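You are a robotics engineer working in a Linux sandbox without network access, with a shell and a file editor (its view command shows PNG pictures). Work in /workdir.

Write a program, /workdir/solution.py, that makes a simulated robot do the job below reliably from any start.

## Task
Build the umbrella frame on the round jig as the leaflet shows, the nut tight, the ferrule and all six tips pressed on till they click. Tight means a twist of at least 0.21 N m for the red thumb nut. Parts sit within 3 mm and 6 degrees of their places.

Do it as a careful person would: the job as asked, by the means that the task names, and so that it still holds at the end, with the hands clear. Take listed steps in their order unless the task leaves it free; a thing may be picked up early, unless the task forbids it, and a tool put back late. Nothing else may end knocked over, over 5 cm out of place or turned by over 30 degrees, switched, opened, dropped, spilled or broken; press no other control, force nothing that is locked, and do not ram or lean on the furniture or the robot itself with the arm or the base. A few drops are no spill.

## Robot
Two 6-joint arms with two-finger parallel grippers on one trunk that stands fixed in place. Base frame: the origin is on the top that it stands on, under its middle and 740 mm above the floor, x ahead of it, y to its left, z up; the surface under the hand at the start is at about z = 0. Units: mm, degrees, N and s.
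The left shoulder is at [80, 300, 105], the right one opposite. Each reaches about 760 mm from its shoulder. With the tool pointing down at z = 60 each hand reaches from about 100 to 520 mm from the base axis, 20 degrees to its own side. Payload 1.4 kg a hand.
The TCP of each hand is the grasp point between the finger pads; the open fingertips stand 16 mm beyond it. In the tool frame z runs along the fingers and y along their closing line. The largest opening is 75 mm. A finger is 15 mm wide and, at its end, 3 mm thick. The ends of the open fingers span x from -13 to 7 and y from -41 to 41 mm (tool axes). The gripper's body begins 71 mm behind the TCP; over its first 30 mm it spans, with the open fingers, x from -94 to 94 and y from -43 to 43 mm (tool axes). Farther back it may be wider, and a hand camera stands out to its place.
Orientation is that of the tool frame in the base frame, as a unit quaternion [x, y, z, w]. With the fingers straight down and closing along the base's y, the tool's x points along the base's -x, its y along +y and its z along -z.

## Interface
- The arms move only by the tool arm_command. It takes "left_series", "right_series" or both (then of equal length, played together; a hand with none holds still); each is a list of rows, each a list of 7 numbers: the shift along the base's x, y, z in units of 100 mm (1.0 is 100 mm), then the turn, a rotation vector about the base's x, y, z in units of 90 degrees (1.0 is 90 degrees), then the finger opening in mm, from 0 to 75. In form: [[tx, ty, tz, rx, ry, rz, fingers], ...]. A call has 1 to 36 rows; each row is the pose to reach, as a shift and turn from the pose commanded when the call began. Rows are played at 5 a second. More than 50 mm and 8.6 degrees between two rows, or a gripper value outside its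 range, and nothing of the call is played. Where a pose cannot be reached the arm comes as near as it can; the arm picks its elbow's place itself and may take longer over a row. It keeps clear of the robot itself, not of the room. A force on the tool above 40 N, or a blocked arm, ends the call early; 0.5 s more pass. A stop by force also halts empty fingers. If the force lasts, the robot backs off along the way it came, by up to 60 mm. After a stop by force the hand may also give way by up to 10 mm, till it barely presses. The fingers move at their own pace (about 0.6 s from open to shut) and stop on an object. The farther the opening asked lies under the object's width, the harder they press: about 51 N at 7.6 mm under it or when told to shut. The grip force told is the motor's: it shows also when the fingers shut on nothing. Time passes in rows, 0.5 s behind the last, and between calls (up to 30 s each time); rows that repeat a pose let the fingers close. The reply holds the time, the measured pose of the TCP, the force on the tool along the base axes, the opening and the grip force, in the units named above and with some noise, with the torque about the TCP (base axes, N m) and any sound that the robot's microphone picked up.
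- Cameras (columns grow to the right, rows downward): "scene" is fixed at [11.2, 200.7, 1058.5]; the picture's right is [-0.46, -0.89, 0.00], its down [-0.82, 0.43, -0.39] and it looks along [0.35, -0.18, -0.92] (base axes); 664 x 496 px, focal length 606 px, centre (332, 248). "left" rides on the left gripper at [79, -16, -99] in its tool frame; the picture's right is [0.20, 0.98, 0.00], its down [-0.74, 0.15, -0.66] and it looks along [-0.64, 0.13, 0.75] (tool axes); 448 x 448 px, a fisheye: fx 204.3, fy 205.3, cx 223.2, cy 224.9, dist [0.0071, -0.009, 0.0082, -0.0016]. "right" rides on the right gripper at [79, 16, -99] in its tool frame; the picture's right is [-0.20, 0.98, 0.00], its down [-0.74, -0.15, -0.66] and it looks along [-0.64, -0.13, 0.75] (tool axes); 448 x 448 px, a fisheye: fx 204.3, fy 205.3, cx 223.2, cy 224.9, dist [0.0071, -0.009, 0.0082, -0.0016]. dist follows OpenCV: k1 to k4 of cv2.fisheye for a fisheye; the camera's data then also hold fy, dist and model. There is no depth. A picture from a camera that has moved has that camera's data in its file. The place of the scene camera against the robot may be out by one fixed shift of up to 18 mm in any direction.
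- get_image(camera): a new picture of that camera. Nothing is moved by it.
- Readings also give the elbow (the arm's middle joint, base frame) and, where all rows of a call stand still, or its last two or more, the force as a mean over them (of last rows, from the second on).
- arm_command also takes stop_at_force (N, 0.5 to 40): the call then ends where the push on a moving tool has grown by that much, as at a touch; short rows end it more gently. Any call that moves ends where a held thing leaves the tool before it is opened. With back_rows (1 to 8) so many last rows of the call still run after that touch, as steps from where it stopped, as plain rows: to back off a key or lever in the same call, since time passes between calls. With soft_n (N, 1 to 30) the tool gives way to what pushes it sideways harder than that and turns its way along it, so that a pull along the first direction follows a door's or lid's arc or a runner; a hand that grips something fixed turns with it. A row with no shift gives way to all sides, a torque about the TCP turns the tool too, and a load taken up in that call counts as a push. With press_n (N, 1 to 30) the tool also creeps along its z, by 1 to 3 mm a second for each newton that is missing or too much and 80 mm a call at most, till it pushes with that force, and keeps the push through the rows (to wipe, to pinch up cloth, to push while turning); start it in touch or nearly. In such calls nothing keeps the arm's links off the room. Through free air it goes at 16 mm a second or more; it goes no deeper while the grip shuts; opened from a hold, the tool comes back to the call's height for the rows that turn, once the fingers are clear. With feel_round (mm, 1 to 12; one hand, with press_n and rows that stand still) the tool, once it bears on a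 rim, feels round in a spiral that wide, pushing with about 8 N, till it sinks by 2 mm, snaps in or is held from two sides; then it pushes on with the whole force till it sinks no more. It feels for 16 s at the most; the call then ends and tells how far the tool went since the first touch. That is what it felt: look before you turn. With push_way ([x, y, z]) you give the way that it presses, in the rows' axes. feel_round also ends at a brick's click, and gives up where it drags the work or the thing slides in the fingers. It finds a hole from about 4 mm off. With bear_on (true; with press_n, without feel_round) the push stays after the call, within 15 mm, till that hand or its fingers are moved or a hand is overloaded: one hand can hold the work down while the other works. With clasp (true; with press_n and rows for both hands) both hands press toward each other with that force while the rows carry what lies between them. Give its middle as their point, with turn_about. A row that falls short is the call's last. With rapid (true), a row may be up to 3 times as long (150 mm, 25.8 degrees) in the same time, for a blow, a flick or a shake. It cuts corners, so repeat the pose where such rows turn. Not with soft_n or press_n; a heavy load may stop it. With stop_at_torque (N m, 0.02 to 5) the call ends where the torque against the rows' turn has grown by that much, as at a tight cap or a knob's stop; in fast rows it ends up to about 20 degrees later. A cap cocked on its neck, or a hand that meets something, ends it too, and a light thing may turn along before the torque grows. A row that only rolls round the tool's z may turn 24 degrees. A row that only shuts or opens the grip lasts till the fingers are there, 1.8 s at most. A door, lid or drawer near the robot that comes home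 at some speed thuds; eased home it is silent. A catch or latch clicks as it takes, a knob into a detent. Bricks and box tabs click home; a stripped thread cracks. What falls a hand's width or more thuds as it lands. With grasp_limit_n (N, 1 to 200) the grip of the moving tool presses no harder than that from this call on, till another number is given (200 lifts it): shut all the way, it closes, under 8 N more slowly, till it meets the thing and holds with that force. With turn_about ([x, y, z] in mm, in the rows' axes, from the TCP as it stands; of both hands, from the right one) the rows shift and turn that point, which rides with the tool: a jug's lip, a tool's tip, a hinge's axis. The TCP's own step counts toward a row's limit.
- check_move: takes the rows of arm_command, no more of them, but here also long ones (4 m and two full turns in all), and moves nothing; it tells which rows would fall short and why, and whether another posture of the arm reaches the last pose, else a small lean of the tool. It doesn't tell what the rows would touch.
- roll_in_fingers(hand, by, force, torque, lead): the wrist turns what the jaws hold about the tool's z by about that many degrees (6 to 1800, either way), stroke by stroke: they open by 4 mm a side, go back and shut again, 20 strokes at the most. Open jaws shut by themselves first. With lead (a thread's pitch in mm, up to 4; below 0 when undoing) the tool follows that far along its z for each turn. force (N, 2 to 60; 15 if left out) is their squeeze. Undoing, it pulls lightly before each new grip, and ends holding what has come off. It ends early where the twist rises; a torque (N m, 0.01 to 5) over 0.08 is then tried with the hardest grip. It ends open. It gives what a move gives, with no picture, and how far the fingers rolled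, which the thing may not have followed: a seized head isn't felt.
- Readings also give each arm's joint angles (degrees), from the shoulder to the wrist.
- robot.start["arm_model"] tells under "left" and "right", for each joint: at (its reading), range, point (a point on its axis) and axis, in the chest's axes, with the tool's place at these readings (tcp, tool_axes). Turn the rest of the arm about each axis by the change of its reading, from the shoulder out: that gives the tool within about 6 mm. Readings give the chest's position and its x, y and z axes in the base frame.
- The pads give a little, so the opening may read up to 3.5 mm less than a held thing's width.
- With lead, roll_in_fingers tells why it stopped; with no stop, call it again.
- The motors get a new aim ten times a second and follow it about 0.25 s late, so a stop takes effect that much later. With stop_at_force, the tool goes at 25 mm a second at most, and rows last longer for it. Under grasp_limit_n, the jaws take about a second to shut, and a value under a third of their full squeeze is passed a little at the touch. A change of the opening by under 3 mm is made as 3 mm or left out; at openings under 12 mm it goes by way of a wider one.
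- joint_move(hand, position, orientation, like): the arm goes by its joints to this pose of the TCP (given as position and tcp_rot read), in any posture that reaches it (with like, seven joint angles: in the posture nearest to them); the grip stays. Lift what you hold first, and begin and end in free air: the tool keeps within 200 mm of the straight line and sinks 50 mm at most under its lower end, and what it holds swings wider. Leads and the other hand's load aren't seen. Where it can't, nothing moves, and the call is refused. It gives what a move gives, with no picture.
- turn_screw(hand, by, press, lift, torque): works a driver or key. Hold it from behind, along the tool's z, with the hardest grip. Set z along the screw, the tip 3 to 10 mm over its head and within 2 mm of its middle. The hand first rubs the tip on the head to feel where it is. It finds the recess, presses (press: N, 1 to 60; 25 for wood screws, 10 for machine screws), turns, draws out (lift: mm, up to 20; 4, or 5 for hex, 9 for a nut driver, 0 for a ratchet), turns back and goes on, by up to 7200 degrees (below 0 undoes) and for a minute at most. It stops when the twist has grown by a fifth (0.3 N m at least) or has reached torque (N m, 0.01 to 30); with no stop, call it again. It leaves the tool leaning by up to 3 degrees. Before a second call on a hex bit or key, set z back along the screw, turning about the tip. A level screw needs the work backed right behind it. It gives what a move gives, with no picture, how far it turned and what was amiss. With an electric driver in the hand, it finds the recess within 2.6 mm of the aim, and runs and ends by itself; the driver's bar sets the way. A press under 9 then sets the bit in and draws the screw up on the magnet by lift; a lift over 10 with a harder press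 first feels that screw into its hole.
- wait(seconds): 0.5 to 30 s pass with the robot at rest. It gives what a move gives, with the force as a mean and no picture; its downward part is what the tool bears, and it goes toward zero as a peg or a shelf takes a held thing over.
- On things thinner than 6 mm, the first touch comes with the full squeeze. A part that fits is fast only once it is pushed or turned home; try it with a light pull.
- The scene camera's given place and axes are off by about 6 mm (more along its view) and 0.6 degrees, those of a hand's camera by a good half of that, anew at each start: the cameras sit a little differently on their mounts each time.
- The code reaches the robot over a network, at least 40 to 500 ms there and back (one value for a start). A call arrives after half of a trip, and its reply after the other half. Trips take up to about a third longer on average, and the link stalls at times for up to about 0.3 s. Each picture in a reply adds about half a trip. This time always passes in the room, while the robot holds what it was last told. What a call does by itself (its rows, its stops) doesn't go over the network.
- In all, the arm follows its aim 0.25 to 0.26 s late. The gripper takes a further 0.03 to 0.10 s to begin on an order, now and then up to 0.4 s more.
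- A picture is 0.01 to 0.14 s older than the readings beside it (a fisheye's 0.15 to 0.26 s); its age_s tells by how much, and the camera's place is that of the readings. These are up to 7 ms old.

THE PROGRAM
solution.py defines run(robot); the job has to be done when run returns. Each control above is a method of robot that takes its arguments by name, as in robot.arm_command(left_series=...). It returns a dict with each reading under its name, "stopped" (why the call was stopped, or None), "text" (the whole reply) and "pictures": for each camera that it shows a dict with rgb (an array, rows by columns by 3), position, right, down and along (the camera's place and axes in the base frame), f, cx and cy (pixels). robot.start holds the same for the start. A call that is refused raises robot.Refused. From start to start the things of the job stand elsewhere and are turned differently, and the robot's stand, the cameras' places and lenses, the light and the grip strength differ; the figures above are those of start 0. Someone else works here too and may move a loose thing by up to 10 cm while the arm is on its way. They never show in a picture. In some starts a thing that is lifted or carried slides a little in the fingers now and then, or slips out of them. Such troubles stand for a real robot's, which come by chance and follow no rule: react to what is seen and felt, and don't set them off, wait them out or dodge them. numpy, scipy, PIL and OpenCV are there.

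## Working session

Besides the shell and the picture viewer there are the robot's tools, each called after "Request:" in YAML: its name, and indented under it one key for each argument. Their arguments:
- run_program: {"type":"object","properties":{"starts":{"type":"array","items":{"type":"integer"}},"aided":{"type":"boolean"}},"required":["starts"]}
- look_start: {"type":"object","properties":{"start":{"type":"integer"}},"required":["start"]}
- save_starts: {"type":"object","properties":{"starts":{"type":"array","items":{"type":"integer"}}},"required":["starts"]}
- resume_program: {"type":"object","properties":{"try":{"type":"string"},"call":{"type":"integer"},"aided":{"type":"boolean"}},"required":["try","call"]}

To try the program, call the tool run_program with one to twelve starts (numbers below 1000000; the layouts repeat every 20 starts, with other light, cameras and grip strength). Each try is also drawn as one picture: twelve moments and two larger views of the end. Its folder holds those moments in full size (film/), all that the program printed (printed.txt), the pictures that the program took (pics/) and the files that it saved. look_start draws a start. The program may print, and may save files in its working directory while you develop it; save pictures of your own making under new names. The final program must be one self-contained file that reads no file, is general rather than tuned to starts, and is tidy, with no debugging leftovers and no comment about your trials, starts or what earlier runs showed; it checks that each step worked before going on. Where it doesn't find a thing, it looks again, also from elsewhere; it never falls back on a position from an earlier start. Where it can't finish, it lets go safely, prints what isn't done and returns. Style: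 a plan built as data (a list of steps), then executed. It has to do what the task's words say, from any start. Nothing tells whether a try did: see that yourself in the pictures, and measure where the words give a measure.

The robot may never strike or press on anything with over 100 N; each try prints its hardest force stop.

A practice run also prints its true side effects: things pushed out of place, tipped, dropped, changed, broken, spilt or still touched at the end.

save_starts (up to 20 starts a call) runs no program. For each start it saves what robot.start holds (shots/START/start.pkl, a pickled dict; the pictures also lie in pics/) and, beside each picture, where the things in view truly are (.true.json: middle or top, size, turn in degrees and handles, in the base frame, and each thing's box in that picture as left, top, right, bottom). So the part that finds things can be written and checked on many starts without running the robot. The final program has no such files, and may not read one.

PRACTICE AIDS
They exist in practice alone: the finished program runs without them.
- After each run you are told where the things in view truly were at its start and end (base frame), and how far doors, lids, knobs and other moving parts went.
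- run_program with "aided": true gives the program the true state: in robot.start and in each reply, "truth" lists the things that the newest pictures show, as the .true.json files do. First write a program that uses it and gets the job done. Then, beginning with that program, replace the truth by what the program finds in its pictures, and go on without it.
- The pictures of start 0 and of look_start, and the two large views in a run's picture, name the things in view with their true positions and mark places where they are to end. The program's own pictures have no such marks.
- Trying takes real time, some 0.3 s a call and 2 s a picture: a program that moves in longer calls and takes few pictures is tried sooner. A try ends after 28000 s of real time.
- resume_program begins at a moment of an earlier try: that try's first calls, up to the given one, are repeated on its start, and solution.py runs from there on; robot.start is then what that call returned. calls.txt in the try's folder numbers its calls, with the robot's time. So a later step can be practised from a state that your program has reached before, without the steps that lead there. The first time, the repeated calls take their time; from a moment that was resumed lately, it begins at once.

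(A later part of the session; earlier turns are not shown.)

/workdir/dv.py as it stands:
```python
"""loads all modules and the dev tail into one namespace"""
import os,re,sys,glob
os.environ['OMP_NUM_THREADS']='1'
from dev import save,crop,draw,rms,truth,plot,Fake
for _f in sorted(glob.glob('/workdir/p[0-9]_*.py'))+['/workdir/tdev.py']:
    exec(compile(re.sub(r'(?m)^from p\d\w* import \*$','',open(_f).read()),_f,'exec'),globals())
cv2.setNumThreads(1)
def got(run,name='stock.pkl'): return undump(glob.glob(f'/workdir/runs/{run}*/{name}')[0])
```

View /workdir/runs/048_start59/film.png

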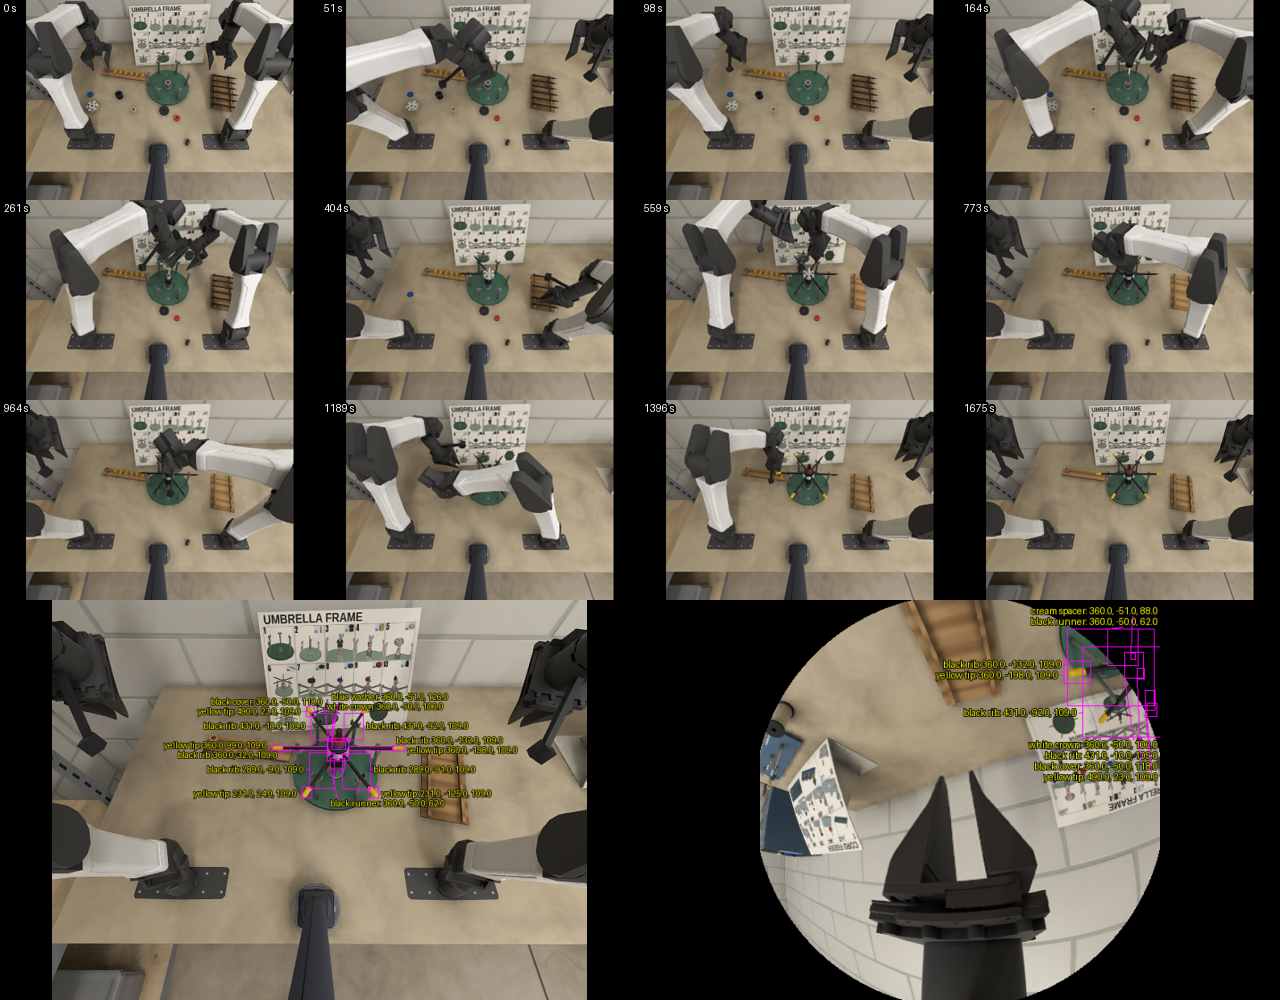

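```bash
cd /workdir; ls runs/048_start59 | head -50; grep -n "DONE\|SETBACK\|take tip" runs/048_start59/say.txt | tail -22; cat p3_models.py
```

```text
calls.txt
cover.pkl
crown.pkl
ferrule.pkl
ferrulehome.pkl
film
film.png
log.pkl
lookround.pkl
nut.pkl
nuttight.pkl
pics
pics.pkl
printed.txt
rib1.pkl
rib2.pkl
rib3.pkl
rib4.pkl
rib5.pkl
rib6.pkl
ribsstraight.pkl
roomfortheribs.pkl
runner.pkl
say.txt
shaft.pkl
solution.py
spacer.pkl
tip1.pkl
tip2.pkl
tip3.pkl
tip4.pkl
tip5.pkl
tip6.pkl
washer.pkl
133:DONE cover 361 624.4
144:DONE washer 390 672.9
158:DONE nut 422 728.9
184:DONE nut tight 526 985.4
194:DONE ferrule 552 1031.7
207:DONE ferrule home 572 1059.8
208:take tip left 575 match 0.94 [ 0.2  0.5  1.1 -1.6  0.  -0. ]
224:DONE tip 1 607 1116.0
225:take tip left 609 match 0.93 [ 0.5  1.3 -0.6 -3.7  0.  -0. ]
229:take tip right 625 match 0.93 [ 0.1 -0.5  2.2  0.1  0.   0. ]
255:DONE tip 2 680 1228.2
256:take tip left 683 match 0.97 [ 0.3  2.2  0.1 -0.8 -0.  -0. ]
260:take tip left 698 match 0.91 [ 0.8 -0.1  1.7 -0.2 -0.  -0. ]
275:DONE tip 3 727 1317.1
276:take tip left 729 match 0.91 [ 0.4 -0.8  0.5 -0.3  0.  -0. ]
291:DONE tip 4 762 1382.5
292:take tip left 764 match 0.99 [0.4 0.7 1.3 0.5 0.  0. ]
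308:DONE tip 5 797 1443.7
309:take tip left 799 match 0.98 [ 0.5  1.8 -0.2 -0.6  0.   0. ]
313:take tip right 816 match 0.91 [-0.3  1.4 -0.   0.3 -0.  -0. ]
328:DONE tip 6 847 1535.6
336:DONE ribs straight 912 1670.5
from p2_fit import *


# ---------------------------------------------------------------- the things of the job

def jig_shape():
    post = Shape().lathe([(0, 9.3), (4.85, 9.3), (4.85, 99.5), (0, 99.5)], spacing=6)
    post.edges = post.edges[:0]
    face = np.array([(-13, 99.5), (13, 99.5), (13, 112.6), (10.9, 112.6), (7.7, 105), (-7.7, 105), (-10.9, 112.6),
                     (-13, 112.6)])
    for s in (1, -1):
        post.outline(np.c_[np.full(8, 4.9 * s), face * [s, 1]], s * X, [5, 2, 0, 2, 5, 2, 0, 2])
        post.line((-4.9, 13 * s, 112.6), (4.9, 13 * s, 112.6), Z, s * Y, 3)
        post.line((-4.9, 13 * s, 99.5), (4.9, 13 * s, 99.5), -Z, s * Y, 3)
        post.solid([(x, y * s, z) for x in (-4.9, 4.9) for y, z in [(13, 105), *face[2:5]]])
    post.solid(corners((-4.9, 4.9), (-13, 13), (99.5, 105)))
    jig = Shape().tube(117.8, 0, 9.3, spacing=4.5).tube(23.6, 9.3, 13.2, spacing=4)
    jig.prism(polygon(6, 34.1, 13.2), 27, 6, 6, ends=(1,)).outline(polygon(6, 12, 40.2)[::-1], Z, 2)
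    for k in range(6):
        jig.join(post, spin(Z, 60 * k) @ shift(100))
    return jig


def leaflet_shape():
    lean = shift(z=4) @ spin(Y, 30)
    face = place(lean, [(0, 211, 340), (0, 211, 0), (0, -211, 0), (0, -211, 340)])
    sheet = Shape().outline(face, lean[:3, :3] @ -X, (20, 40, 20), closed=False)
    return sheet.solid(np.r_[face, corners((0, 175), (-211, 211), (0,))])


def rib_rack_shape():
    rack = Shape().prism(rectangle(-115, 115, 60, 0), 6, (30, 15), 1)
    for y in (-42, 42):
        rack.prism(rectangle(-115, 115, 4, 6) + y * Y, 10, (20, 1), 1, ends=(1,))
    return rack


def tip_rack_shape():
    return Shape().prism(rectangle(-30, 229, 30, 0), 10, (35, 10), 1).tube(14, 10, 28)


def shaft_shape():
    shaft = Shape().prism(polygon(6, 12, 0), 25, 2, 8, ends=(-1,)).tube(11, 25, 31, spacing=2)
    shaft.prism(polygon(6, 12, 31), 68, 2, 16, ends=(1,))
    return shaft.lathe([(0, 99), (3.85, 99), (3.85, 139.3), (3, 140.2), (0, 140.2)], 2)


def crown_shape():
    side = [(26, -15), (26, -3.4), (21, -3.4), (21, -6.4), (15.2, -6.4), (15.2, 6.4), (21, 6.4), (21, 3.4), (26, 3.4)]
    top = place(spin(Z, np.arange(0, 360, 60)), np.c_[side, np.full(9, 16)]).reshape(-1, 3)
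    crown = Shape().outline(top, Z, (4, 2, 1, 2, 4, 2, 1, 2, 4)).outline(polygon(6, 12.1, 16)[::-1], Z, 2)
    return crown.prism(polygon(6, 52, 0), 16, 8, 4, ends=(-1,))


def rib_shape():
    side = np.array([(0, -6, -4), (4.8, -6, -4), (4.8, -3, -4), (120, -3, -4)])
    rib = Shape().prism(np.r_[side, side[::-1] * [1, -1, 1]], 8, (2, 1, 24, 2, 24, 1, 2, 5), 3)
    rib.solids = []
    rib.solid(corners((0, 4.8), (-6, 6), (-4, 4))).solid(corners((4.8, 120), (-3, 3), (-4, 4)))
    return rib.join(Shape().lathe([(0, 120), (2, 120), (2, 132), (1.3, 133), (0, 133)], 1.5), spin(Y, 90))


class Kind:
    """A sort of part. `fold` is its symmetry about z (0 if round), `holds` are the points where it may be
    gripped, `width` is its width there and `rest` its usual pose on a level top, between rails `rails` high."""

    def __init__(self, name, shape, colour, fold, holds=(), width=0.0, rest=np.eye(4), bore=0.0, rails=0.0):
        self.name, self.shape, self.colour, self.fold, self.rest, self.bore = name, shape, colour, fold, rest, bore
        self.holds, self.width, self.rails = holds, width, rails
        self.turns = spin(X, [0, 180]) if fold == 1 else spin(Z, np.arange(0, 360, 360 / (fold or 24)))
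        points = np.r_[shape.points, shape.edges[:, 0]]
        points = points[np.unique((points / 7).round(), axis=0, return_index=True)[1]]
        self.balls = np.c_[points, np.ones(len(points))]


def ring(name, colour, radius, height, bore):
    return Kind(name, Shape().tube(radius, 0, height, bore, 2), colour, 0, [0.6 * height * Z], 2 * radius, bore=bore)


RUNNER_PROFILE = [(7.2, 0), (17, 0), (17, 5), (12.4, 5), (12.4, 24), (19, 24), (19, 32), (7.2, 32)]
FERRULE_PROFILE = [(4.4, 0), (7.9, 0), (7.5, 11), (6.55, 23), (4, 27.6), (0, 27.6)]
TIP_PROFILE = [(2.5, 0), (6, 0), (6, 20.5), (5.3, 23), (3.6, 25.1), (1, 26), (0, 26)]

SHAFT = Kind("shaft", shaft_shape(), "steel", 6, [70 * Z, 85 * Z], 12)
RUNNER = Kind("runner", Shape().lathe(RUNNER_PROFILE, 2), "black", 0, [28 * Z], 38)
SPACER = ring("spacer", "cream", 10.5, 20, 7.2)
CROWN = Kind("crown", crown_shape(), "white", 6, [9 * Z], 52)
RIB = Kind("rib", rib_shape(), "black", 1, [32 * X, 48 * X, 64 * X], 6, shift(-66.5, 0, 4))
COVER = ring("cover", "black", 25, 8, 4.4)
WASHER = ring("washer", "blue", 16, 8, 4.4)
NUT = ring("nut", "red", 13.7, 13, 4.2)
FERRULE = Kind("ferrule", Shape().lathe(FERRULE_PROFILE, 1.5), "black", 0, [13 * Z], 15,
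               shift(z=7.4) @ spin(Y, 92.5) @ shift(z=-13))
TIP = Kind("tip", Shape().lathe(TIP_PROFILE, 1.5), "yellow", 0, [14 * Z], 12,
           shift(z=6) @ spin(Y, 90) @ shift(z=-13), rails=2.0)
RIB_RACK = Kind("rib rack", rib_rack_shape(), "wood", 2)
TIP_RACK = Kind("tip rack", tip_rack_shape(), "wood", 1, rest=shift(-99.5))


class Part(Body):
    def __init__(self, kind, pose, parent=None):
        super().__init__(kind.shape, pose, parent)
        self.kind = kind

    def axis(self):
        return self.world()[:3, 0 if self.kind is RIB else 2]

    def upright(self):
        return abs(self.axis()[2]) > 0.8

    def heights(self):
        z = place(self.world(), self.shape.points)[:, 2]
        return z.min(), z.max()


# ---------------------------------------------------------------- the hand, in the tool frame

FINGER_THICKNESS = np.array([(16, 2.6), (15, 2.8), (8, 4.15), (0, 5.5), (-8, 7.2), (-20, 10.8), (-35, 17.5),
                             (-50, 23.8), (-71, 24)])
FINGER_BACK = np.array([(16, -6, 0), (14, -7, 0.1), (7, -13.6, 0.2), (0, -19.5, 0.2), (-8, -27, 0.8),
                        (-18, -35.8, 1.4), (-30, -46.5, 2.1), (-55, -88, 3), (-71, -92, 3)])


def finger_edges(opening, s):
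    """A finger's outer front, back and inner front edges."""
    return (np.array([(6, s * (opening / 2 + y), z) for z, y in FINGER_THICKNESS]),
            np.array([(x, s * (opening / 2 + y), z) for z, x, y in FINGER_BACK]),
            np.array([(6, s * opening / 2, z) for z, _ in FINGER_THICKNESS]))


@functools.lru_cache(None)
def hand_shape(opening):
    hand = Shape().solid(corners((-94, 7), (-50, 50), (-85, -69)))
    for s, part in itertools.product((1, -1), (slice(0, 4), slice(3, 6), slice(5, 7), slice(6, 9))):
        hand.solid(np.concatenate([edge[part] for edge in finger_edges(opening, s)]))
    return hand


def finger_outlines(opening):
    outlines = Shape()
    for s in (1, -1):
        front, back, inner = finger_edges(opening, s)
        for a, b in zip(front[1:7], front[2:8]):
            outlines.line(a, b, X, s * Y, 5)
        for a, b in zip(back[1:6], back[2:7]):
            outlines.line(a, b, -s * Y, -X, 4)
        outlines.line(inner[0], front[0], X, Z, 2)
    return outlines


@functools.lru_cache(None)
def hand_balls(side, opening):
    """Balls (x, y, z, radius) that fill the hand."""
    balls = [(-44, 0, z, 33) for z in (-105, -135, -165)]
    balls += [(x, y, -80, 13) for x in np.linspace(-85, -3, 6) for y in np.linspace(-34, 34, 5)]
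    balls += [(80, 16 * side, -102, 19), (52, 11 * side, -118, 13), (26, 6 * side, -124, 13), (0, 0, -128, 13)]
    for z, count in (14.6, 4), (10.5, 4), (5.5, 4), (0, 4), (-7, 4), (-15, 4), (-24, 4), (-35, 4), (-48, 4), (-62, 5):
        r = np.interp(-z, -FINGER_THICKNESS[:, 0], FINGER_THICKNESS[:, 1]) / 2
        back = np.interp(-z, -FINGER_BACK[:, 0], FINGER_BACK[:, 1])
        balls += [(x, s * (opening / 2 + r), z, r) for x in np.linspace(back + r, 6 - r, count) for s in (1, -1)]
    return np.array(balls, float)
```

```bash
cd /workdir; tail -50 runs/048_start55/say.txt; cat q23.py q25.py
```

```text
DONE look round 50 91.3
take shaft left 52 match 0.70 [ 1.4 -2.3 -0.1 -0.1  0.2 -0.3]
  miss [-0.2  0.1 -0. ] width 11.2 F [0.4, 0.4, 1.9]
  witness 80 0.49 -> 0.15 0 [ 10.   4. 118.  41.  79.  37.] [-96. -64. 108.]
  first tilt 29 [52. 34. 62. 55. 85. -8.]
  watch 61 85 90 93 94 [-0.8  3.1  9.9  0.8 -0.2 -0.4] inhand [ 0.1  0.3 -0.5  0.2] 
  watch 64 80 78 93 94 [ 1.6  0.1  6.9 -0.1 -0.2  0.5] inhand [ 0.1  0.2 -0.5  0.2] 
  enter [  0.1   0.1 -10.2   0.3   0.2  -0. ] [1.9, -2.3, 1.4] []
  watch 69 86 86 92 94 [ -0.1   0.2 -10.1   0.2   0.2  -0. ] inhand [ 0.   0.2 -0.5  0.2] 
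  home [-0.7 -0.2  0.2  0.1  0.1 -0. ] [1.3, -0.5, 1.5] []
  after 73 0.83 143 [-0.1  0.   0.   0.1  0.  -0.1]
DONE shaft 74 154.7
take runner left 76 match 0.96 [ 1.   0.4 -2.2  0.1  0.1  0. ]
  miss [-0.1 -0.2  0.1] width 36.7 F [-0.7, 0.5, 1.2]
  witness 80 0.45 -> 0.12 2 [10. 27. 75. 75. 74.  4.] [ -36. -108.   97.]
  first tilt 35 [52. 32. 50. 63. 85. -7.]
  watch 86 81 92 87 77 95 89 [-0.2  2.2 50.6  0.9 -0.1 -0.7] inhand [ 0.5  0.4 -1.4 -0.2] 
  watch 92 81 89 79 82 93 87 [0.5 0.3 2.8 0.2 0.1 0.3] inhand [ 0.4  0.4 -1.7 -0.1] 
  enter [  0.6   0.9 -11.5   0.5   0.1   0.3] [1.0, -0.5, 0.6] []
  watch 95 87 86 69 83 93 88 [ -0.1   0.5 -11.6   1.    0.1   0.8] inhand [ 0.4  0.4 -1.7  0.1] 
  home [-0.5 -0.1  2.8  0.5 -0.   0.7] [-0.3, 0.0, 0.9] []
  home [-0.5 -0.9 -0.3  0.5  0.1  0.7] [0.9, 0.5, 1.8] []
  after 100 0.90 143 [ 0.2 -0.8 -0.4 -0.1 -0.3  0. ]
DONE runner 101 208.5
take spacer right 104 match 0.87 [ 1.  -0.2  0.3  0.  -0.  -0. ]
  miss [-0.7  0.5 -0.8] width 18.7 F [-0.4, 0.1, 2.2]
  witness 80 0.83 -> 0.29 9 [27. 44. 47. 71. 48.  2.] [ -6. 178. 100.]
  first tilt 30 [34.  2. 91. 58. 92.  4.]
  watch 113 72 87 81 88 91 91 [-2.5 -1.8 55.3 -0.5 -0.6 -0.2] inhand [ 0.7 -0.2 -0.5 -0.4] 
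  watch 118 75 88 86 89 91 91 [-0.   0.2  4.7 -0.1 -0.1  0.4] inhand [ 0.6 -0.2 -0.4 -0.7] 
  enter [ 0.6  0.5 -8.3 -0.1 -0.1  0.4] [0.9, -0.5, 0.0] []
  watch 121 74 100 94 90 93 92 [ 0.1  0.3 -7.9 -0.1 -0.6  0.2] inhand [ 0.9 -0.2 -0.7 -1.1] 
  home [ 1.1  0.6  0.9 -0.1 -1.1  0.2] [-0.4, 0.1, 2.2] []
  after 125 0.96 62 [ 0.6 -0.   1.  -0.1  0.3 -0. ]
DONE spacer 126 259.7
take crown right 128 match 0.99 [ 0.3 -0.8  0.3 -0.   0.1 -0.3]
  miss [ 0.2 -0.1  0.7] width 51.2 F [-0.2, -0.6, 0.8]
  witness 80 0.47 -> 0.13 0 [35. 37. 60. 59. 75. 22.] [-33. 119.  76.]
SETBACK crown 135 the left arm was stopped: row 6 (row 6: joint 4 at its end (1 is at the shoulder); short by 11.0 mm and 2.0 degrees)
SETBACK crown 136 no clear way for the left arm
SETBACK crown 137 no clear way for the left arm
SETBACK crown 138 no clear way for the left arm
SETBACK crown 139 no clear way for the left arm
from dv import *
np.set_printoptions(precision=1,suppress=True,linewidth=170)
run,a,b=sys.argv[1],int(sys.argv[2]),int(sys.argv[3]); h=sys.argv[4]
for n,c,args,r in got(run,'log.pkl'):
    if a<=n<=b and c=='arm_command': print(n,r['clock'],np.array(r[h+'_position']),'w',r[h+'_grip_width'],'g',r[h+'_grasp_force'],'F',np.array(r[h+'_ft_force']),r.get('heard',''),(r['stopped'] or '')[:60])
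from dv import *
np.set_printoptions(precision=1,suppress=True,linewidth=190)
run,a,b=sys.argv[1],int(sys.argv[2]),int(sys.argv[3]); h=sys.argv[4]
prev=None
for n,c,args,r in got(run,'log.pkl'):
    if a<=n<=b and c=='arm_command' and h+'_series' in args:
        rows=np.array(args[h+'_series']); print(n,len(rows),'cmd',rows[-1,:3]*100,rows[-1,3:6]*90,'pos',np.array(r[h+'_position']),'q',np.delete(r[h+'_joint angles'],2),'F',np.array(r[h+'_ft_force']),r.get('heard',''),(r['stopped'] or '')[:60])
```

```bash
cd /workdir; grep -n "" runs/048_start57/say.txt | sed -n '/DONE ferrule home/,/DONE tip 2/p' | cut -c1-200
```

```text
210:DONE ferrule home 543 1027.8
211:take tip left 546 match 0.88 [ 0.1 -2.  -0.  -0.3 -0.   0. ]
212:  top 0.2 [2.2, -0.3, 4.6]
213:  miss [-0.9 -0.7 -0.2] width 10.1 F [0.2, 0.1, -0.2]
214:  witness 80 0.92 -> 0.23 22 [ 11.  49.  29.  74.  27. -70.] [  63. -172.   77.]
215:  first tilt 30 [28. 42. 56. 54. 78. 61.]
216:  watch 557 96 92 96 93 0 0 0 0 91 91 [ 7.5  2.4 17.5  0.4  1.5  1. ] inhand [-0.6  0.2 -0.8  0.4] 
217:  watch 560 92 32 85 51 0 0 0 0 92 43 [ 3.5 -1.1  6.6 -0.   0.   0.2] inhand [-1.1  0.3  0.1 -0.3] 
218:  SLID [ 1.7 -0.2 -4.2  0.   1.  -0. ] 0.59 0.68
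219:  watch 563 93 57 96 30 0 0 0 0 86 49 [-6.4  1.5 -0.1  0.7  0.6 -0.2] inhand [-0.4 -0.   0.2  0.3] 
220:  watch 566 93 38 91 31 0 0 0 0 86 44 [ 1.1  0.2  3.9 -0.6 -0.5 -0.4] inhand [-0.4  0.   0.6 -0.4] 
221:  enter [-0.4 -0.1 -4.5 -0.8 -0.8 -0.1] [3.3, -1.2, 0.9] ['snap']
222:  watch 573 87 56 79 47 0 0 0 0 90 47 [ 2.9 -1.7 -2.4  0.1  0.3  0.2] inhand [-0.7  0.   0.8 -0.2] 
223:  4.0 574 -0.6 3.1 0.6 [ 1.  0.  0.  3. -4. -0.] F 3.7 2.6 [] 
224:  6.0 575 1.3 3.9 0.8 [ 2.  1. -0.  4. -6. -1.] F 5.5 0.7 [] 
225:  8.0 576 2.5 2.9 0.7 [ 3.  1. -0.  6. -7. -0.] F 7.4 1.1 [] 
226:  10.0 577 4.1 2.6 0.7 [ 3.  1.  0.  7. -9. -0.] F 10.1 1.1 [] 
227:  12.0 578 5.7 5.0 0.7 [  4.   1.   1.   8. -11.  -0.] F 12.0 0.0 [] 
228:  14.0 579 6.8 0.7 0.5 [  5.   1.  -0.  10. -13.  -1.] F 12.4 3.0 [] 
229:  16.0 580 8.2 1.7 0.6 [  5.   1.   0.  11. -15.  -1.] F 14.6 0.9 [] 
230:  watch 584 94 39 99 22 0 0 0 0 87 41 [-5.6  2.8  1.2 -0.8 -0.7 -0.8] inhand [-0.1 -0.1 -0.3  0.2] 
231:  watch 589 93 39 97 16 0 0 0 0 91 42 [ 0.2 -0.6  3.  -0.2 -0.1  0.8] inhand [-0.3 -0.   0.2  0.8] 
232:  enter [-0.3 -0.6 -4.3 -0.5 -0.6  0.5] [3.0, -0.5, 0.3] []
233:  watch 592 87 44 94 24 0 0 0 0 89 45 [ 0.6 -1.1 -4.4 -0.3 -0.2 -0.1] inhand [-0.3 -0.1  0.1  0.8] 
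234:  4.0 593 -0.7 1.8 0.3 [ 1.  0.  0.  3. -4. -0.] F 3.8 1.3 [] 
235:  6.0 594 1.0 3.5 0.4 [ 2.  1.  0.  4. -5. -0.] F 6.8 0.5 [] 
236:  8.0 595 2.1 4.6 0.4 [ 3.  1.  0.  5. -7. -0.] F 6.2 2.8 [] 
237:  10.0 596 3.9 5.4 0.5 [ 4.  1.  1.  6. -9. -0.] F 7.5 4.2 [] 
238:  12.0 597 5.2 5.0 0.7 [  4.   0.   1.   7. -11.  -0.] F 10.3 1.9 [] 
239:  14.0 598 6.6 1.1 0.4 [  5.   0.   1.   9. -13.  -0.] F 15.3 1.6 [] 
240:  16.0 599 8.1 7.7 0.6 [  5.   0.   2.   9. -15.  -1.] F 17.3 4.0 [] 
241:  watch 603 96 49 89 29 0 0 0 0 89 46 [ 1.2  0.8  5.6 -1.3 -0.6  0.1] inhand [-0.8  0.1  0.9 -0.4] 
242:  enter [-1.8 -0.7 -3.7 -0.8 -0.7 -0. ] [2.8, -0.2, -0.2] []
243:  watch 608 86 47 93 24 0 0 0 0 91 46 [-2.5 -0.8 -4.8  0.1  0.5  0.2] inhand [-0.5 -0.1  0.4  0.9] 
244:  4.0 609 -1.4 2.7 0.7 [ 1.  0.  0.  3. -4. -0.] F 3.6 1.8 [] 
245:  6.0 610 0.1 3.8 0.6 [ 2.  0.  0.  4. -6. -0.] F 6.5 0.8 [] 
246:  8.0 611 1.3 3.9 0.5 [ 3.  0.  1.  5. -7. -0.] F 8.4 0.6 [] 
247:  10.0 612 2.6 2.9 0.4 [ 3.  0.  1.  6. -9. -0.] F 10.8 1.3 [] 
248:  12.0 613 4.2 3.6 0.4 [  4.   0.   1.   7. -11.  -0.] F 10.2 2.2 [] 
249:  14.0 614 5.7 0.8 0.1 [  5.   0.   0.   9. -13.  -0.] F 11.4 0.3 [] 
250:  16.0 615 6.9 2.5 0.4 [  5.   0.   1.  10. -15.  -0.] F 13.7 2.9 [] 
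251:  watch 621 93 35 79 25 0 0 0 0 93 51 [-0.2  2.4  4.5 -0.7 -0.7 -0.4] inhand [-0.4 -0.   0.2 -0. ] 
252:  watch 624 93 36 90 28 0 0 0 0 86 48 [-1.6 -0.7  3.9  0.   0.4  0.3] inhand [-0.6 -0.1  0.4  0.4] 
253:  enter [ 0.6  0.  -4.6 -0.4 -0.4 -0.1] [2.8, -0.4, 1.0] []
254:  watch 631 87 54 90 27 0 0 0 0 91 43 [ 1.4  0.6 -4.3 -0.1  0.3  0. ] inhand [-0.5 -0.   0.3  1.1] 
255:  4.0 632 -0.5 1.9 0.5 [ 1.  0.  1.  2. -4. -0.] F 5.1 1.4 [] 
256:  6.0 633 0.8 1.3 0.3 [ 2.  0.  1.  3. -6. -0.] F 8.0 2.0 [] 
257:  8.0 634 2.1 1.0 0.2 [ 3.  0.  1.  5. -8. -0.] F 9.2 1.5 [] 
258:  10.0 635 3.5 1.1 0.4 [ 3.  0.  1.  6. -9. -1.] F 10.9 1.6 [] 
259:  12.0 636 5.4 2.3 0.5 [  4.  -0.   1.   7. -11.  -1.] F 11.2 1.0 [] 
260:  14.0 637 6.6 1.0 0.7 [  5.  -0.   1.   8. -13.  -0.] F 12.1 2.2 [] 
261:  16.0 638 -7.2 4.3 4.1 [0. 0. 0. 0. 0. 0.] F -0.4 0.7 [] stopped in row 15 (left hand): the arm was blocked; the commanded pose is now the measured one
262:  SLID [-0.6  0.   3.7  0.  11.7  0. ] 0.61 0.68
263:  watch 643 85 57 94 45 0 0 0 0 95 52 [  3.2 -11.2   3.9   9.5  10.    1.6] inhand [-0.5  0.1  0.7  0. ] 
264:  SLID [ 4.  -0.4 -4.6  0.   0.5 -0.1] 0.54 0.60
265:  watch 647 71 42 93 51 0 0 0 0 90 37 [-3.4  1.7 -1.9 -0.4 -1.1 -0.7] inhand [-0.1 -0.1  0.8 -1. ] 
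266:  SLID [ 2.8 -0.1  7.9 -0.1 30.  -0.1] 0.50 0.58
267:  watch 652 73 40 96 44 0 0 0 0 95 51 [ 1.4 -0.3  7.7 15.6 28.1  0.1] inhand [-0.5 -0.   0.4  0.7] 
268:  enter [ 0.   0.3 -4.9 15.4 27.7 -0.1] [2.5, -0.8, 0.2] []
269:  watch 655 83 37 89 48 0 0 0 0 91 45 [-0.4  0.3 -4.5 15.1 27.1  0.3] inhand [-0.9 -0.1 -0.2  0.1] 
270:  4.0 656 0.2 0.9 0.4 [ 1.  0. -0.  2. -4. -0.] F 0.7 5.1 [] 
271:  6.0 657 1.6 1.8 0.5 [ 2.  0. -0.  3. -6. -0.] F 7.3 1.2 [] 
272:  8.0 658 3.0 3.5 0.4 [ 3.  0.  1.  4. -8. -0.] F 7.4 1.1 [] 
273:  10.0 659 4.4 4.4 0.7 [  3.   0.   1.   5. -10.  -0.] F 9.8 0.8 [] 
274:  12.0 660 5.8 6.0 1.1 [  4.   0.   1.   6. -11.  -0.] F 13.4 1.7 [] 
275:  14.0 661 7.0 0.7 0.4 [  5.   0.   1.   7. -14.  -1.] F 12.8 1.2 [] 
276:  watch 668 79 35 75 60 0 0 0 0 90 41 [-4.3  1.4  6.4 -1.1  1.4 -2.9] inhand [-0.1  0.   0.4  1.9] 
277:  watch 674 80 30 93 57 0 0 0 0 88 36 [-6.9 -1.6  6.5  0.1  0.4 -3.3] inhand [0.1 0.  0.7 2.7] 
278:  watch 680 81 32 48 59 0 0 0 0 80 39 [-5.4 -0.9  8.2 -2.7 -2.7  0.3] inhand [-0.2 -0.1 -0.3 -0.8] 
279:  enter [-2.6  3.   3.4 -2.3 -1.3 -0.1] [10.0, 4.4, 7.3] []
280:  watch 687 71 35 34 61 0 0 0 0 81 41 [-6.4 -4.   5.6 -0.5 -3.1 -0.6] inhand [-0.2  0.1  0.3 -1.3] 
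281:  watch 693 85 27 66 64 0 0 0 0 98 45 [-0.2  9.2  4.5 -5.3 -0.5 -0.6] inhand [-0.2  0.  -1.  -1.6] 
282:  watch 697 76 52 42 60 0 0 0 0 88 40 [-0.7 -9.3  6.2  5.1  1.2 -0.3] inhand [-1.  -0.   1.   0.6] 
283:  SLID [-2.4  0.4  4.4  0.   1.2  0.2] 0.52 0.58
284:  watch 703 85 30 90 65 0 0 0 0 94 45 [-1.7  8.9  8.8 -2.8  0.6  0.5] inhand [ 0.3  0.  -0.3 -0.1] 
285:  enter [-5.8  4.7  5.9 -2.4 -1.4 -0.2] [15.1, 11.8, 11.8] []
286:  watch 710 88 26 19 60 0 0 0 0 86 45 [-7.1  0.8  7.   0.6  0.4 -0.7] inhand [ 0.1 -0.1 -0.3  1.9] 
287:  watch 716 71 33 29 63 0 0 0 0 62 44 [-9.4 -5.4  7.   0.3 -2.7 -0.5] inhand [ 0.4 -0.1 -1.4 -0.6] 
288:  watch 722 81 38 37 67 0 0 0 0 56 35 [-4.  -5.1  7.3 -0.5 -1.7 -0.8] inhand [ 0.3  0.  -0.7 -1.4] 
289:  SLID [-0.   0.1  4.3  0.   2.9  0.1] 0.48 0.61
290:  watch 728 82 53 55 20 0 0 0 0 96 19 [ 1.7  9.  10.4 -2.9  4.9 -1.4] inhand [-0.4  0.1  0.1  1.1] 
291:SETBACK tip 1 730 the left arm was stopped: stopped in row 8 (left hand): the arm was blocked (hand on something outside); the commanded pose is now the measured one
292:  set down [ 1.2 -0.2 -0.6 -0.1  0.2 -0. ] [0.1, 0.5, 1.0]
293:take tip left 746 match 0.96 [ 0.4  1.1  2.6  0.3  0.  -0. ]
294:  top 0.9 [1.8, -1.0, 3.3]
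295:  miss [-0.4 -0.7 -1.4] width 10.3 F [1.6, 0.5, 1.4]
296:  witness 80 0.92 -> 0.23 19 [ 10.  42.  45.  67.  27. -71.] [  62. -172.   77.]
297:  first tilt 27 [29. 46. 52. 58. 79. 59.]
298:  SLID [-1.4  0.3  0.4 -0.   0.4  0.1] 0.68 0.84
299:  watch 757 89 56 44 25 0 0 0 0 26 45 [12.8  7.1 12.5 -1.2  2.6  1. ] inhand [ 0.2  0.2 -0.2  0.1] 
300:  watch 761 68 80 40 57 0 0 0 0 21 49 [  2.8 -14.1   3.8   4.1  -0.4   0.5] inhand [-0.2  0.1  0.4  0.2] 
301:  watch 766 82 83 38 62 0 0 0 0 24 50 [-1.8 -7.   3.2  3.2 -0.5 -0.3] inhand [-0.   0.1 -0.2  0.5] 
302:  watch 772 87 82 33 59 0 0 0 0 25 54 [-1.2 -3.3  5.1 -0.3 -0.3 -1.3] inhand [ 0.1  0.1 -0.1 -0.7] 
303:  enter [-0.8 -3.5  1.8 -1.3 -1.6 -0.6] [4.9, -2.8, 2.4] []
304:  watch 779 80 86 41 59 0 0 0 0 26 53 [-1.4 -4.1  4.6 -1.2 -1.9 -0.4] inhand [ 0.3  0.  -0.5 -0.5] 
305:  watch 785 87 87 42 57 0 0 0 0 19 55 [-1.1 -3.1  5.1 -0.2  0.1 -0.8] inhand [ 0.2 -0.  -0.3 -0.6] 
306:  watch 791 85 88 40 56 0 0 0 0 20 54 [-1.3 -3.4  4.7  0.2 -0.1 -0.5] inhand [ 0.2 -0.  -0.4 -0.6] 
307:  watch 797 89 76 37 63 0 0 0 0 21 54 [-1.8 -4.6  4.   0.6  0.2 -0.9] inhand [ 0.3 -0.  -0.4 -0.4] 
308:  enter [-1.9 -4.5  1.5 -1.4 -1.1 -1.1] [8.3, -6.5, 4.9] []
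309:  watch 804 89 52 38 62 0 0 0 0 24 58 [ 0.   0.8  1.4 -2.8 -0.4 -0.5] inhand [ 0.1 -0.  -0.3 -0.2] 
310:  watch 808 90 81 40 59 0 0 0 0 20 56 [-1.2 -3.2  4.7  1.2 -0.7 -0.1] inhand [ 0.3 -0.  -0.5 -0.2] 
311:  watch 814 85 81 30 65 0 0 0 0 22 58 [ 0.3  1.   4.5 -1.7  0.4 -0.2] inhand [-0.  -0.1 -0.4 -0.2] 
312:  enter [ 1.1 -0.7  0.6 -1.2 -1.2  0.4] [9.0, -7.0, 3.3] []
313:  watch 820 89 42 47 55 0 0 0 0 25 53 [-2.4 -7.8  0.1  2.9 -2.5 -0. ] inhand [ 0.2 -0.  -0.2 -0.2] 
314:  SLID [ 2.4 -0.2 -3.2  0.   0.6 -0.1] 0.62 0.74
315:  watch 826 84 64 39 55 0 0 0 0 17 56 [-1.4 -2.9  4.1 -1.4  1.4 -1.1] inhand [-0.2 -0.1  0.1  0.1] 
316:SETBACK tip 1 830 the left arm was stopped: stopped in row 7 (left hand): the arm was blocked; the commanded pose is now the measured one
317:  set down [-1.5 -0.  -0.3 -0.  -0.1  0.1] [1.2, 0.3, 3.4]
318:take tip left 845 match 0.92 [ 0.4  1.2  1.  -0.4  0.  -0. ]
319:  top 0.3 [1.0, -0.3, 2.8]
320:  miss [-0.7 -0.5 -1.8] width 10.3 F [-0.2, -0.4, 1.0]
321:  witness 80 0.92 -> 0.19 12 [ 21.  30.  66.  41.  42. -45.] [  18. -120.   70.]
322:  first tilt 58 [ 24.  20. 111.  -6.  68.  71.]
323:  watch 859 99 88 49 44 0 0 0 0 28 0 [  5.9  29.8  11.2 -10.1  -0.2  -0.5] inhand [0.6 0.2 0.  0.3] 
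324:  watch 863 74 72 50 34 0 0 0 0 24 25 [-0.5 -3.3  2.5  0.8  0.   0. ] inhand [ 0.9  0.1 -0.5 -0.2] 
325:SETBACK tip 1 866 what the tip goes on is out of its place
326:  set down [-0.1  0.4  0.8  0.1  0.1  0.2] [0.5, -0.8, 1.3]
327:take tip right 882 match 0.98 [-0.   1.6  2.   0.5  0.   0. ]
328:  top 1.7 [1.2, 2.0, 2.7]
329:  miss [-0.4 -0.1 -0.3] width 10.1 F [0.0, -0.6, 0.0]
330:  witness 80 0.94 -> 0.18 14 [18. 42. 59. 78. 71. 65.] [-54.  75. 104.]
331:  first tilt 68 [15. 34. 91.  7. 35. 36.]
332:  watch 894 85 90 40 53 0 0 0 0 11 27 [ 4.1 -3.5 12.1  1.5  0.4  0.3] inhand [0.3 0.2 0.4 0.2] 
333:  watch 897 80 87 23 48 0 0 0 0 18 25 [-2.2  8.4  3.8 -2.3 -1.1  0.1] inhand [-0.   0.2  0.6 -0.1] 
334:  watch 901 89 92 29 66 0 0 0 0 27 33 [ 1.6  0.4  0.2 -0.1  0.9  0.1] inhand [ 1.2  0.3 -1.  -0.4] 
335:  enter [-4.9  0.  -0.3 -0.1 -2.7 -1. ] [-0.5, 0.4, 0.0] []
336:  SLID [ 2.5  0.4 -2.6  0.   0.2  0.2] 0.64 0.78
337:  watch 908 79 86 30 56 0 0 0 0 28 34 [-4.9 -4.7 -2.2  1.  -1.3 -0.5] inhand [ 0.1  0.1 -0.2  0.2] 
338:  4.0 909 -5.7 5.3 2.8 [-0.  0.  0.  6. -3. -0.] F 4.9 0.3 [] 
339:  6.0 910 -5.1 5.1 2.6 [-0.  1.  1.  7. -4. -0.] F 9.7 1.6 [] 
340:  8.0 911 -4.7 4.7 2.4 [ 0.  0.  1.  8. -5. -1.] F 10.5 0.9 [] 
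341:  watch 915 81 87 44 77 0 0 0 0 28 34 [ 1.1  4.6  4.1 -0.1 -0.3 -0.9] inhand [-0.2  0.1 -0.1 -0.7] 
342:  watch 918 87 78 56 77 0 0 0 0 28 34 [-1.4 -1.7  3.1 -0.6  0.6 -0.4] inhand [-0.3  0.1  0.2  0.7] 
343:  watch 921 84 70 56 74 0 0 0 0 28 36 [-0.7 -1.3  4.4  0.6  0.   0.2] inhand [-0.1  0.1  0.   0.2] 
344:  enter [-4.1  0.2 -2.3 -0.1 -1.6 -0.7] [4.2, 1.6, -0.4] []
345:  SLID [-0.8  0.   1.   0.1  2.7  0.1] 0.62 0.70
346:  watch 925 60 77 25 81 0 0 0 0 27 35 [-4.9  6.2 -1.4 -3.5 -2.2  0.1] inhand [ 0.3 -0.1  0.  -1.4] 
347:  SLID [ 2.3  0.  -2.5  0.  -2.9  0. ] 0.62 0.78
348:  watch 928 66 90 37 73 0 0 0 0 30 42 [ 1.9 -2.3 -0.5  4.4 -2.4  0.3] inhand [ 1.2 -0.  -1.1 -2.2] 
349:  watch 931 78 88 47 64 0 0 0 0 34 32 [ 1.5 -0.7  5.4 -0.9  1.4  0.1] inhand [-0.9  0.1  0.5  0. ] 
350:  enter [-0.2  1.  -6.1 -0.1 -0.3 -0.3] [2.7, 1.1, 0.7] []
351:  watch 936 68 92 20 78 0 0 0 0 29 40 [ 2.6 -2.6 -3.4  2.7 -0.  -0.3] inhand [-1.1  0.1  0.7 -0.5] 
352:  4.0 937 1.9 3.1 0.6 [-0.  0.  0.  3. -2.  0.] F 4.2 0.2 [] 
353:  6.0 938 5.0 3.8 0.8 [-0.  0.  0.  5. -3. -0.] F 3.0 1.3 [] 
354:  8.0 939 6.6 4.7 1.0 [-0.  0.  1.  7. -4. -0.] F 10.8 0.8 [] 
355:  10.0 940 7.7 5.4 0.9 [-0.  0.  1.  8. -5. -0.] F 13.2 0.6 [] 
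356:  12.0 941 12.5 4.0 1.4 [ 0.  0.  2.  8. -5. -0.] F 9.2 3.2 ['snap'] 
357:  after 945 0.39 52 [-0.  -0.1  0.4 -0.   0.1  0. ]
358:  after 948 0.19 55 [-0.1  0.2  0.6 -0.3 -0.  -0. ]
359:  after 950 0.62 55 [-0.1 -0.3  0.3  0.1 -0.   0. ]
360:DONE tip 1 950 1697.7
361:take tip left 953 match 0.95 [ 0.1  0.9  6.2 -0.4 -0.  -0. ]
362:  top 0.2 [0.8, -1.2, 2.8]
363:  miss [-1.5 -0.3 -2.3] width 15.4 F [-1.7, 1.3, -0.5]
364:  miss [-2.1 -0.4 -3.1] width 15.4 F [0.8, -0.1, 0.0]
365:  miss [-0.3 -0.5  1.4] width 10.1 F [-1.3, -0.9, 0.5]
366:  witness 80 0.91 -> 0.19 18 [ 55.  34.  63.  46.  97. -72.] [ 72. -47. 112.]
367:  first tilt 75 [ 58. -12. 159. -30. 145. 112.]
368:  watch 974 97 97 43 97 0 0 0 0 84 100 [ 0.5  7.4 17.8 -2.4 -1.  -0.7] inhand [ 0.1  0.2 -0.3 -0.2] 
369:  watch 977 94 95 87 97 0 0 0 0 97 100 [-1.9 -0.3  3.9  0.8  0.4  1.6] inhand [ 0.2  0.2 -0.3  0.1] 
370:  enter [-0.3 -1.4 -4.6 -1.1 -0.3  0. ] [-0.7, 2.7, 0.7] ['snap']
371:  watch 982 97 92 78 95 0 0 0 0 95 100 [-0.  -0.1 -3.1 -1.5 -0.5 -0. ] inhand [-0.2  0.3  0.2  0.2] 
372:  4.0 983 1.1 1.1 0.3 [ 1. -0. -0. -2. -4. -0.] F 4.4 1.0 [] 
373:  6.0 984 4.7 2.3 1.0 [ 1.  0. -0. -3. -5. -0.] F 6.6 0.4 [] 
374:  8.0 985 7.0 1.7 0.6 [ 2.  0. -1. -4. -7. -1.] F 7.2 0.7 [] 
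375:  10.0 986 11.4 1.7 1.2 [ 2. -0. -1. -4. -9. -1.] F 9.2 2.0 ['snap'] 
376:  after 990 0.95 53 [-0.1  0.2  0.3  0.1  0.1 -0. ]
377:DONE tip 2 991 1770.5
```

```bash
cd /workdir; cat v2.py; rm -f v/a.png; python3 v2.py 048_start57 556 557 559 560 562 563; python3 q25.py 048_start57 550 575 right; python3 q25.py 048_start57 550 575 left
```

```text
from dv import *
P={p.call:p for p in got(sys.argv[1],'pics.pkl')}; ims=[]; top=[]
for a in sys.argv[2:]:
    p=P[int(a)]; B=[Body(s,T) for s,T in getattr(p,'scene',[])]
    S=[Sight(p,b,[*p.robot,*B]) for b in B[:getattr(p,'n',0)]]
    c=p.project(place(B[0].pose,eval(os.environ.get('AT','(0,0,0)')))); h=float(os.environ.get('H',30)); g=float(os.environ.get('G',1.8)); k=float(os.environ.get('W',300))/2/h
    top.append(draw(S,(c[0]-h,c[1]-h,c[0]+h,c[1]+h),k,g,text=a,r=0)); ims.append(draw(S,(c[0]-h,c[1]-h,c[0]+h,c[1]+h),k,g,text=a,r=1.3))
save(top+ims,len(ims))
554 17 cmd [246.1 302.  -53.3] [ 10.4 -37.5 107.8] pos [553.6 -63.3 226.1] q [ 12.5  46.2  32.7  67.8  29.4 -71.5] F [-9.  -0.7 -4.4]  
550 3 cmd [-0.5  0.5 -4.2] [-0.2  0.2 -0.3] pos [451.2 256.3  29.2] q [ 5.7 33.4 82.5 58.  88.9  2.2] F [-5.5  1.   0. ]  
551 3 cmd [0. 0. 0.] [0. 0. 0.] pos [451.6 255.7  28.7] q [ 5.8 33.3 82.6 57.8 88.9  2.2] F [ 0.2  0.1 -0.2]  
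552 6 cmd [-0.1  0.  43.6] [0. 0. 0.] pos [451.  255.7  66.2] q [ 5.8 32.8 75.  66.8 88.9  2.2] F [-0.3 -1.1 -0.6]  
553 9 cmd [  62.1 -257.1   49.5] [-29.4  -5.6  31.5] pos [512.5   0.5 121.2] q [25.6 42.6 53.7 55.2 77.  58.8] F [-0.8  0.6 -0.9]  
555 7 cmd [-6.9 -4.1  0.1] [-0.  0. -0.] pos [506.9  -3.7 116.2] q [26.2 42.2 55.6 54.2 76.8 59.5] F [ 2.2 -0.5  0.7]  
558 7 cmd [-11.   -8.8   7.7] [-0.1 -1.7  0.5] pos [495.7 -12.6 124.2] q [28.1 38.2 60.8 50.9 78.7 61.2] F [ 2.4 -0.8  0.3]  
561 7 cmd [-2.9 -0.3  3.4] [-0.2 -0.1 -0. ] pos [493.4 -13.7 127. ] q [28.3 38.  60.5 51.4 78.7 61.2] F [ 7.6 -3.3  1.9]  
564 7 cmd [ 4.2  0.7 -6.2] [ 0.5 -0.4  0.7] pos [497.8 -12.5 120.1] q [28.2 38.  62.2 49.2 79.3 61.7] F [ 3.2 -1.   0.6]  
567 7 cmd [ 0.4 -0.2  1.1] [ 0.1  0.6 -0.6] pos [497.  -13.2 122.4] q [28.2 38.7 60.2 51.1 78.9 61.2] F [ 2.  -0.4 -0.2]  
568 7 cmd [ 1.2  0.5 -1.2] [-0.   0.1  0.1] pos [498.8 -12.7 120.2] q [28.1 39.2 59.9 51.  79.  61.4] F [ 3.5 -1.1  0.3]  
569 7 cmd [-0.6  0.   1. ] [-0.2 -0.  -0.2] pos [498.  -12.9 121.9] q [28.  39.  59.9 51.2 78.7 61. ] F [ 7.  -3.   1.1]  
570 7 cmd [ 0.2  0.2 -0.7] [-0.  -0.   0.2] pos [498.9 -12.3 121.1] q [28.  39.2 59.7 51.3 78.9 61.4] F [ 2.8 -0.2  0.7]  
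571 8 cmd [-11.2  -6.5   0. ] [ 0.  0. -0.] pos [490.6 -17.  121.7] q [29.2 36.9 63.5 49.  80.2 62.6] F [ 3.3 -1.2  0.9]  
574 4 cmd [-24.  -12.6  -1.9] [-1.4  4.1 -3.2] pos [488.4 -18.9 124.2] q [29.4 36.7 63.3 49.4 79.9 62.7] F [ 2.2  3.7 -1.4]  
575 3 cmd [-12.1  -5.8  -0.4] [-0.7  2.1 -1.5] pos [487.2 -20.5 124.8] q [29.6 36.5 63.6 49.1 79.8 63. ] F [ 4.8  2.8 -0.6]  
```

View /workdir/v/a.png

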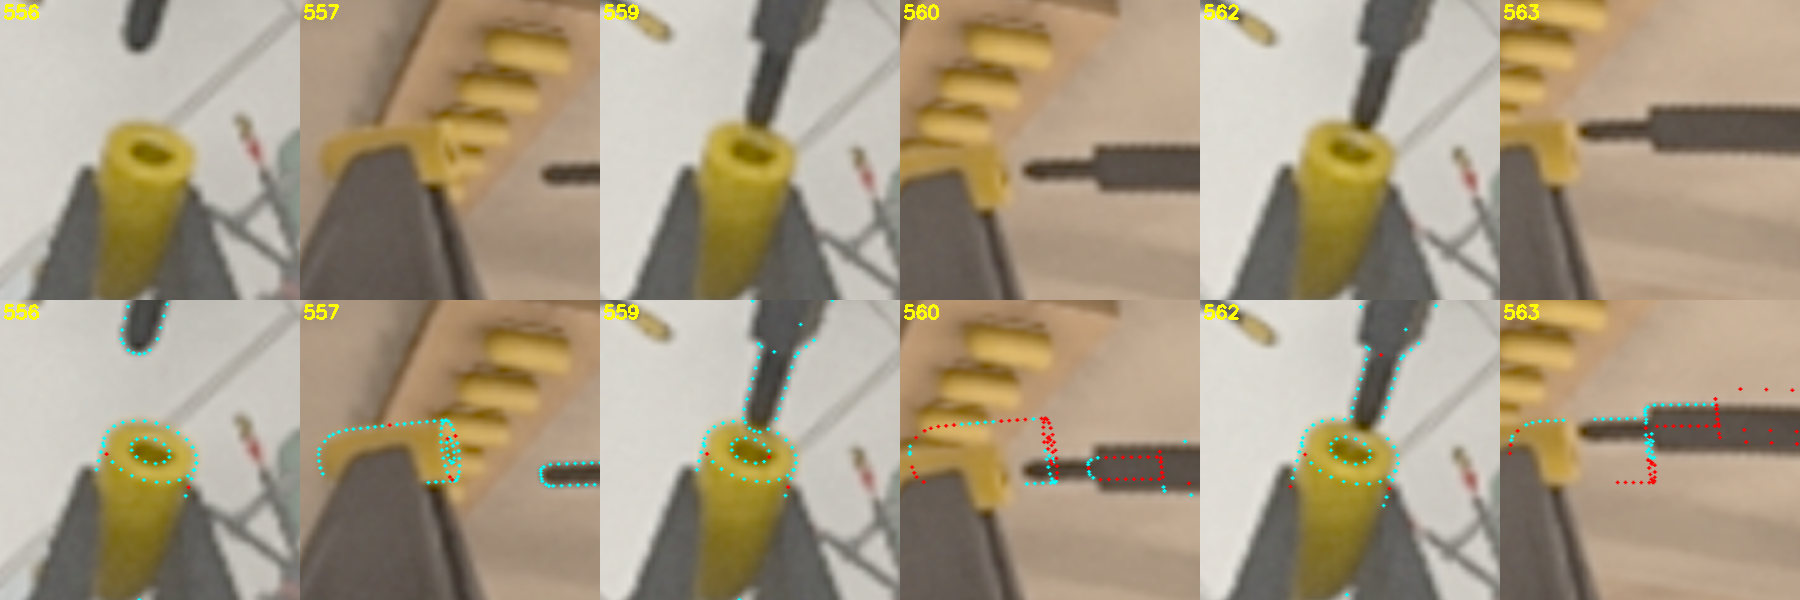

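```bash
cd /workdir; cat > q28.py <<'E'
from dv import *
np.set_printoptions(precision=1,suppress=True,linewidth=190)
run,a,b=sys.argv[1],int(sys.argv[2]),int(sys.argv[3]); h=sys.argv[4]
for n,c,args,r in got(run,'log.pkl'):
    if a<=n<=b and h+'_position' in r: print(n,c[:3],'LR'['right_series' in args] if c[:3]=='arm' else ' ','pos',np.array(r[h+'_position']),'q',np.delete(r[h+'_joint angles'],2),'F',np.array(r[h+'_ft_force']),np.array(r[h+'_moment']),r.get('heard',''),(r['stopped'] or '')[:60])
E
python3 q28.py 048_start57 553 572 right; python3 - <<'E'
from dv import *
P={p.call:p for p in got('048_start57','pics.pkl')}
rm=[P[c].rgb if hasattr(P[c],'rgb') else None for c in (557,560)]
print([k for k in vars(P[557])])
E
ls runs/048_start57/pics | sed -n 1,5p; ls runs/048_start57/pics | wc -l; ls runs/048_start57/film
```

```text
553 arm L pos [ 307.5 -363.5  279.7] q [-13.  -15.5  84.5  76.8  91.8  -1.6] F [0.7 0.  0.7] [ 0.  0. -0.]  
554 arm R pos [553.6 -63.3 226.1] q [ 12.5  46.2  32.7  67.8  29.4 -71.5] F [-9.  -0.7 -4.4] [ 0.  -0.1  0. ]  
555 arm L pos [553.6 -63.9 227.4] q [ 12.4  46.4  31.9  68.4  29.4 -71.6] F [-3.4  0.  -1.5] [ 0. -0. -0.]  
558 arm L pos [553.6 -63.8 227.4] q [ 12.4  46.4  31.9  68.4  29.4 -71.6] F [-3.  -0.9 -1.7] [-0. -0. -0.]  
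561 arm L pos [553.6 -63.7 227.5] q [ 12.4  46.4  31.9  68.4  29.4 -71.6] F [-2.   0.5 -1.1] [ 0.  -0.1 -0. ]  
564 arm L pos [553.6 -63.6 227.5] q [ 12.4  46.4  31.8  68.4  29.4 -71.6] F [-2.   0.5 -1.2] [ 0.  -0.  -0.1]  
567 arm L pos [553.6 -63.6 227.5] q [ 12.5  46.5  31.8  68.4  29.4 -71.6] F [-1.  -0.7 -1. ] [-0. -0. -0.]  
568 arm L pos [553.6 -63.6 227.5] q [ 12.5  46.5  31.8  68.4  29.4 -71.6] F [-2.8 -0.9 -1.5] [ 0. -0.  0.]  
569 arm L pos [553.6 -63.5 227.5] q [ 12.5  46.5  31.8  68.4  29.4 -71.6] F [-3.  -1.  -0.8] [ 0. -0.  0.]  
570 arm L pos [553.6 -63.5 227.5] q [ 12.5  46.5  31.8  68.4  29.4 -71.6] F [-2.2  0.3 -1. ] [-0.  0. -0.]  
571 arm L pos [553.6 -63.4 227.5] q [ 12.5  46.5  31.8  68.4  29.4 -71.6] F [-2.5 -0.3 -0.9] [ 0. -0. -0.]  
['pose', 'parent', 'rgb', 'focal', 'centre', 'dist', 'arm', 'joints', 'tints', 'robot', 'call', 'scene', 'n']
000_left.json
000_left.png
000_right.json
000_right.png
000_scene.json
708
00_0s.png
01_52s.png
02_114s.png
03_197s.png
04_314s.png
05_488s.png
06_794s.png
07_983s.png
08_1213s.png
09_1498s.png
10_1844s.png
11_2176s.png
```

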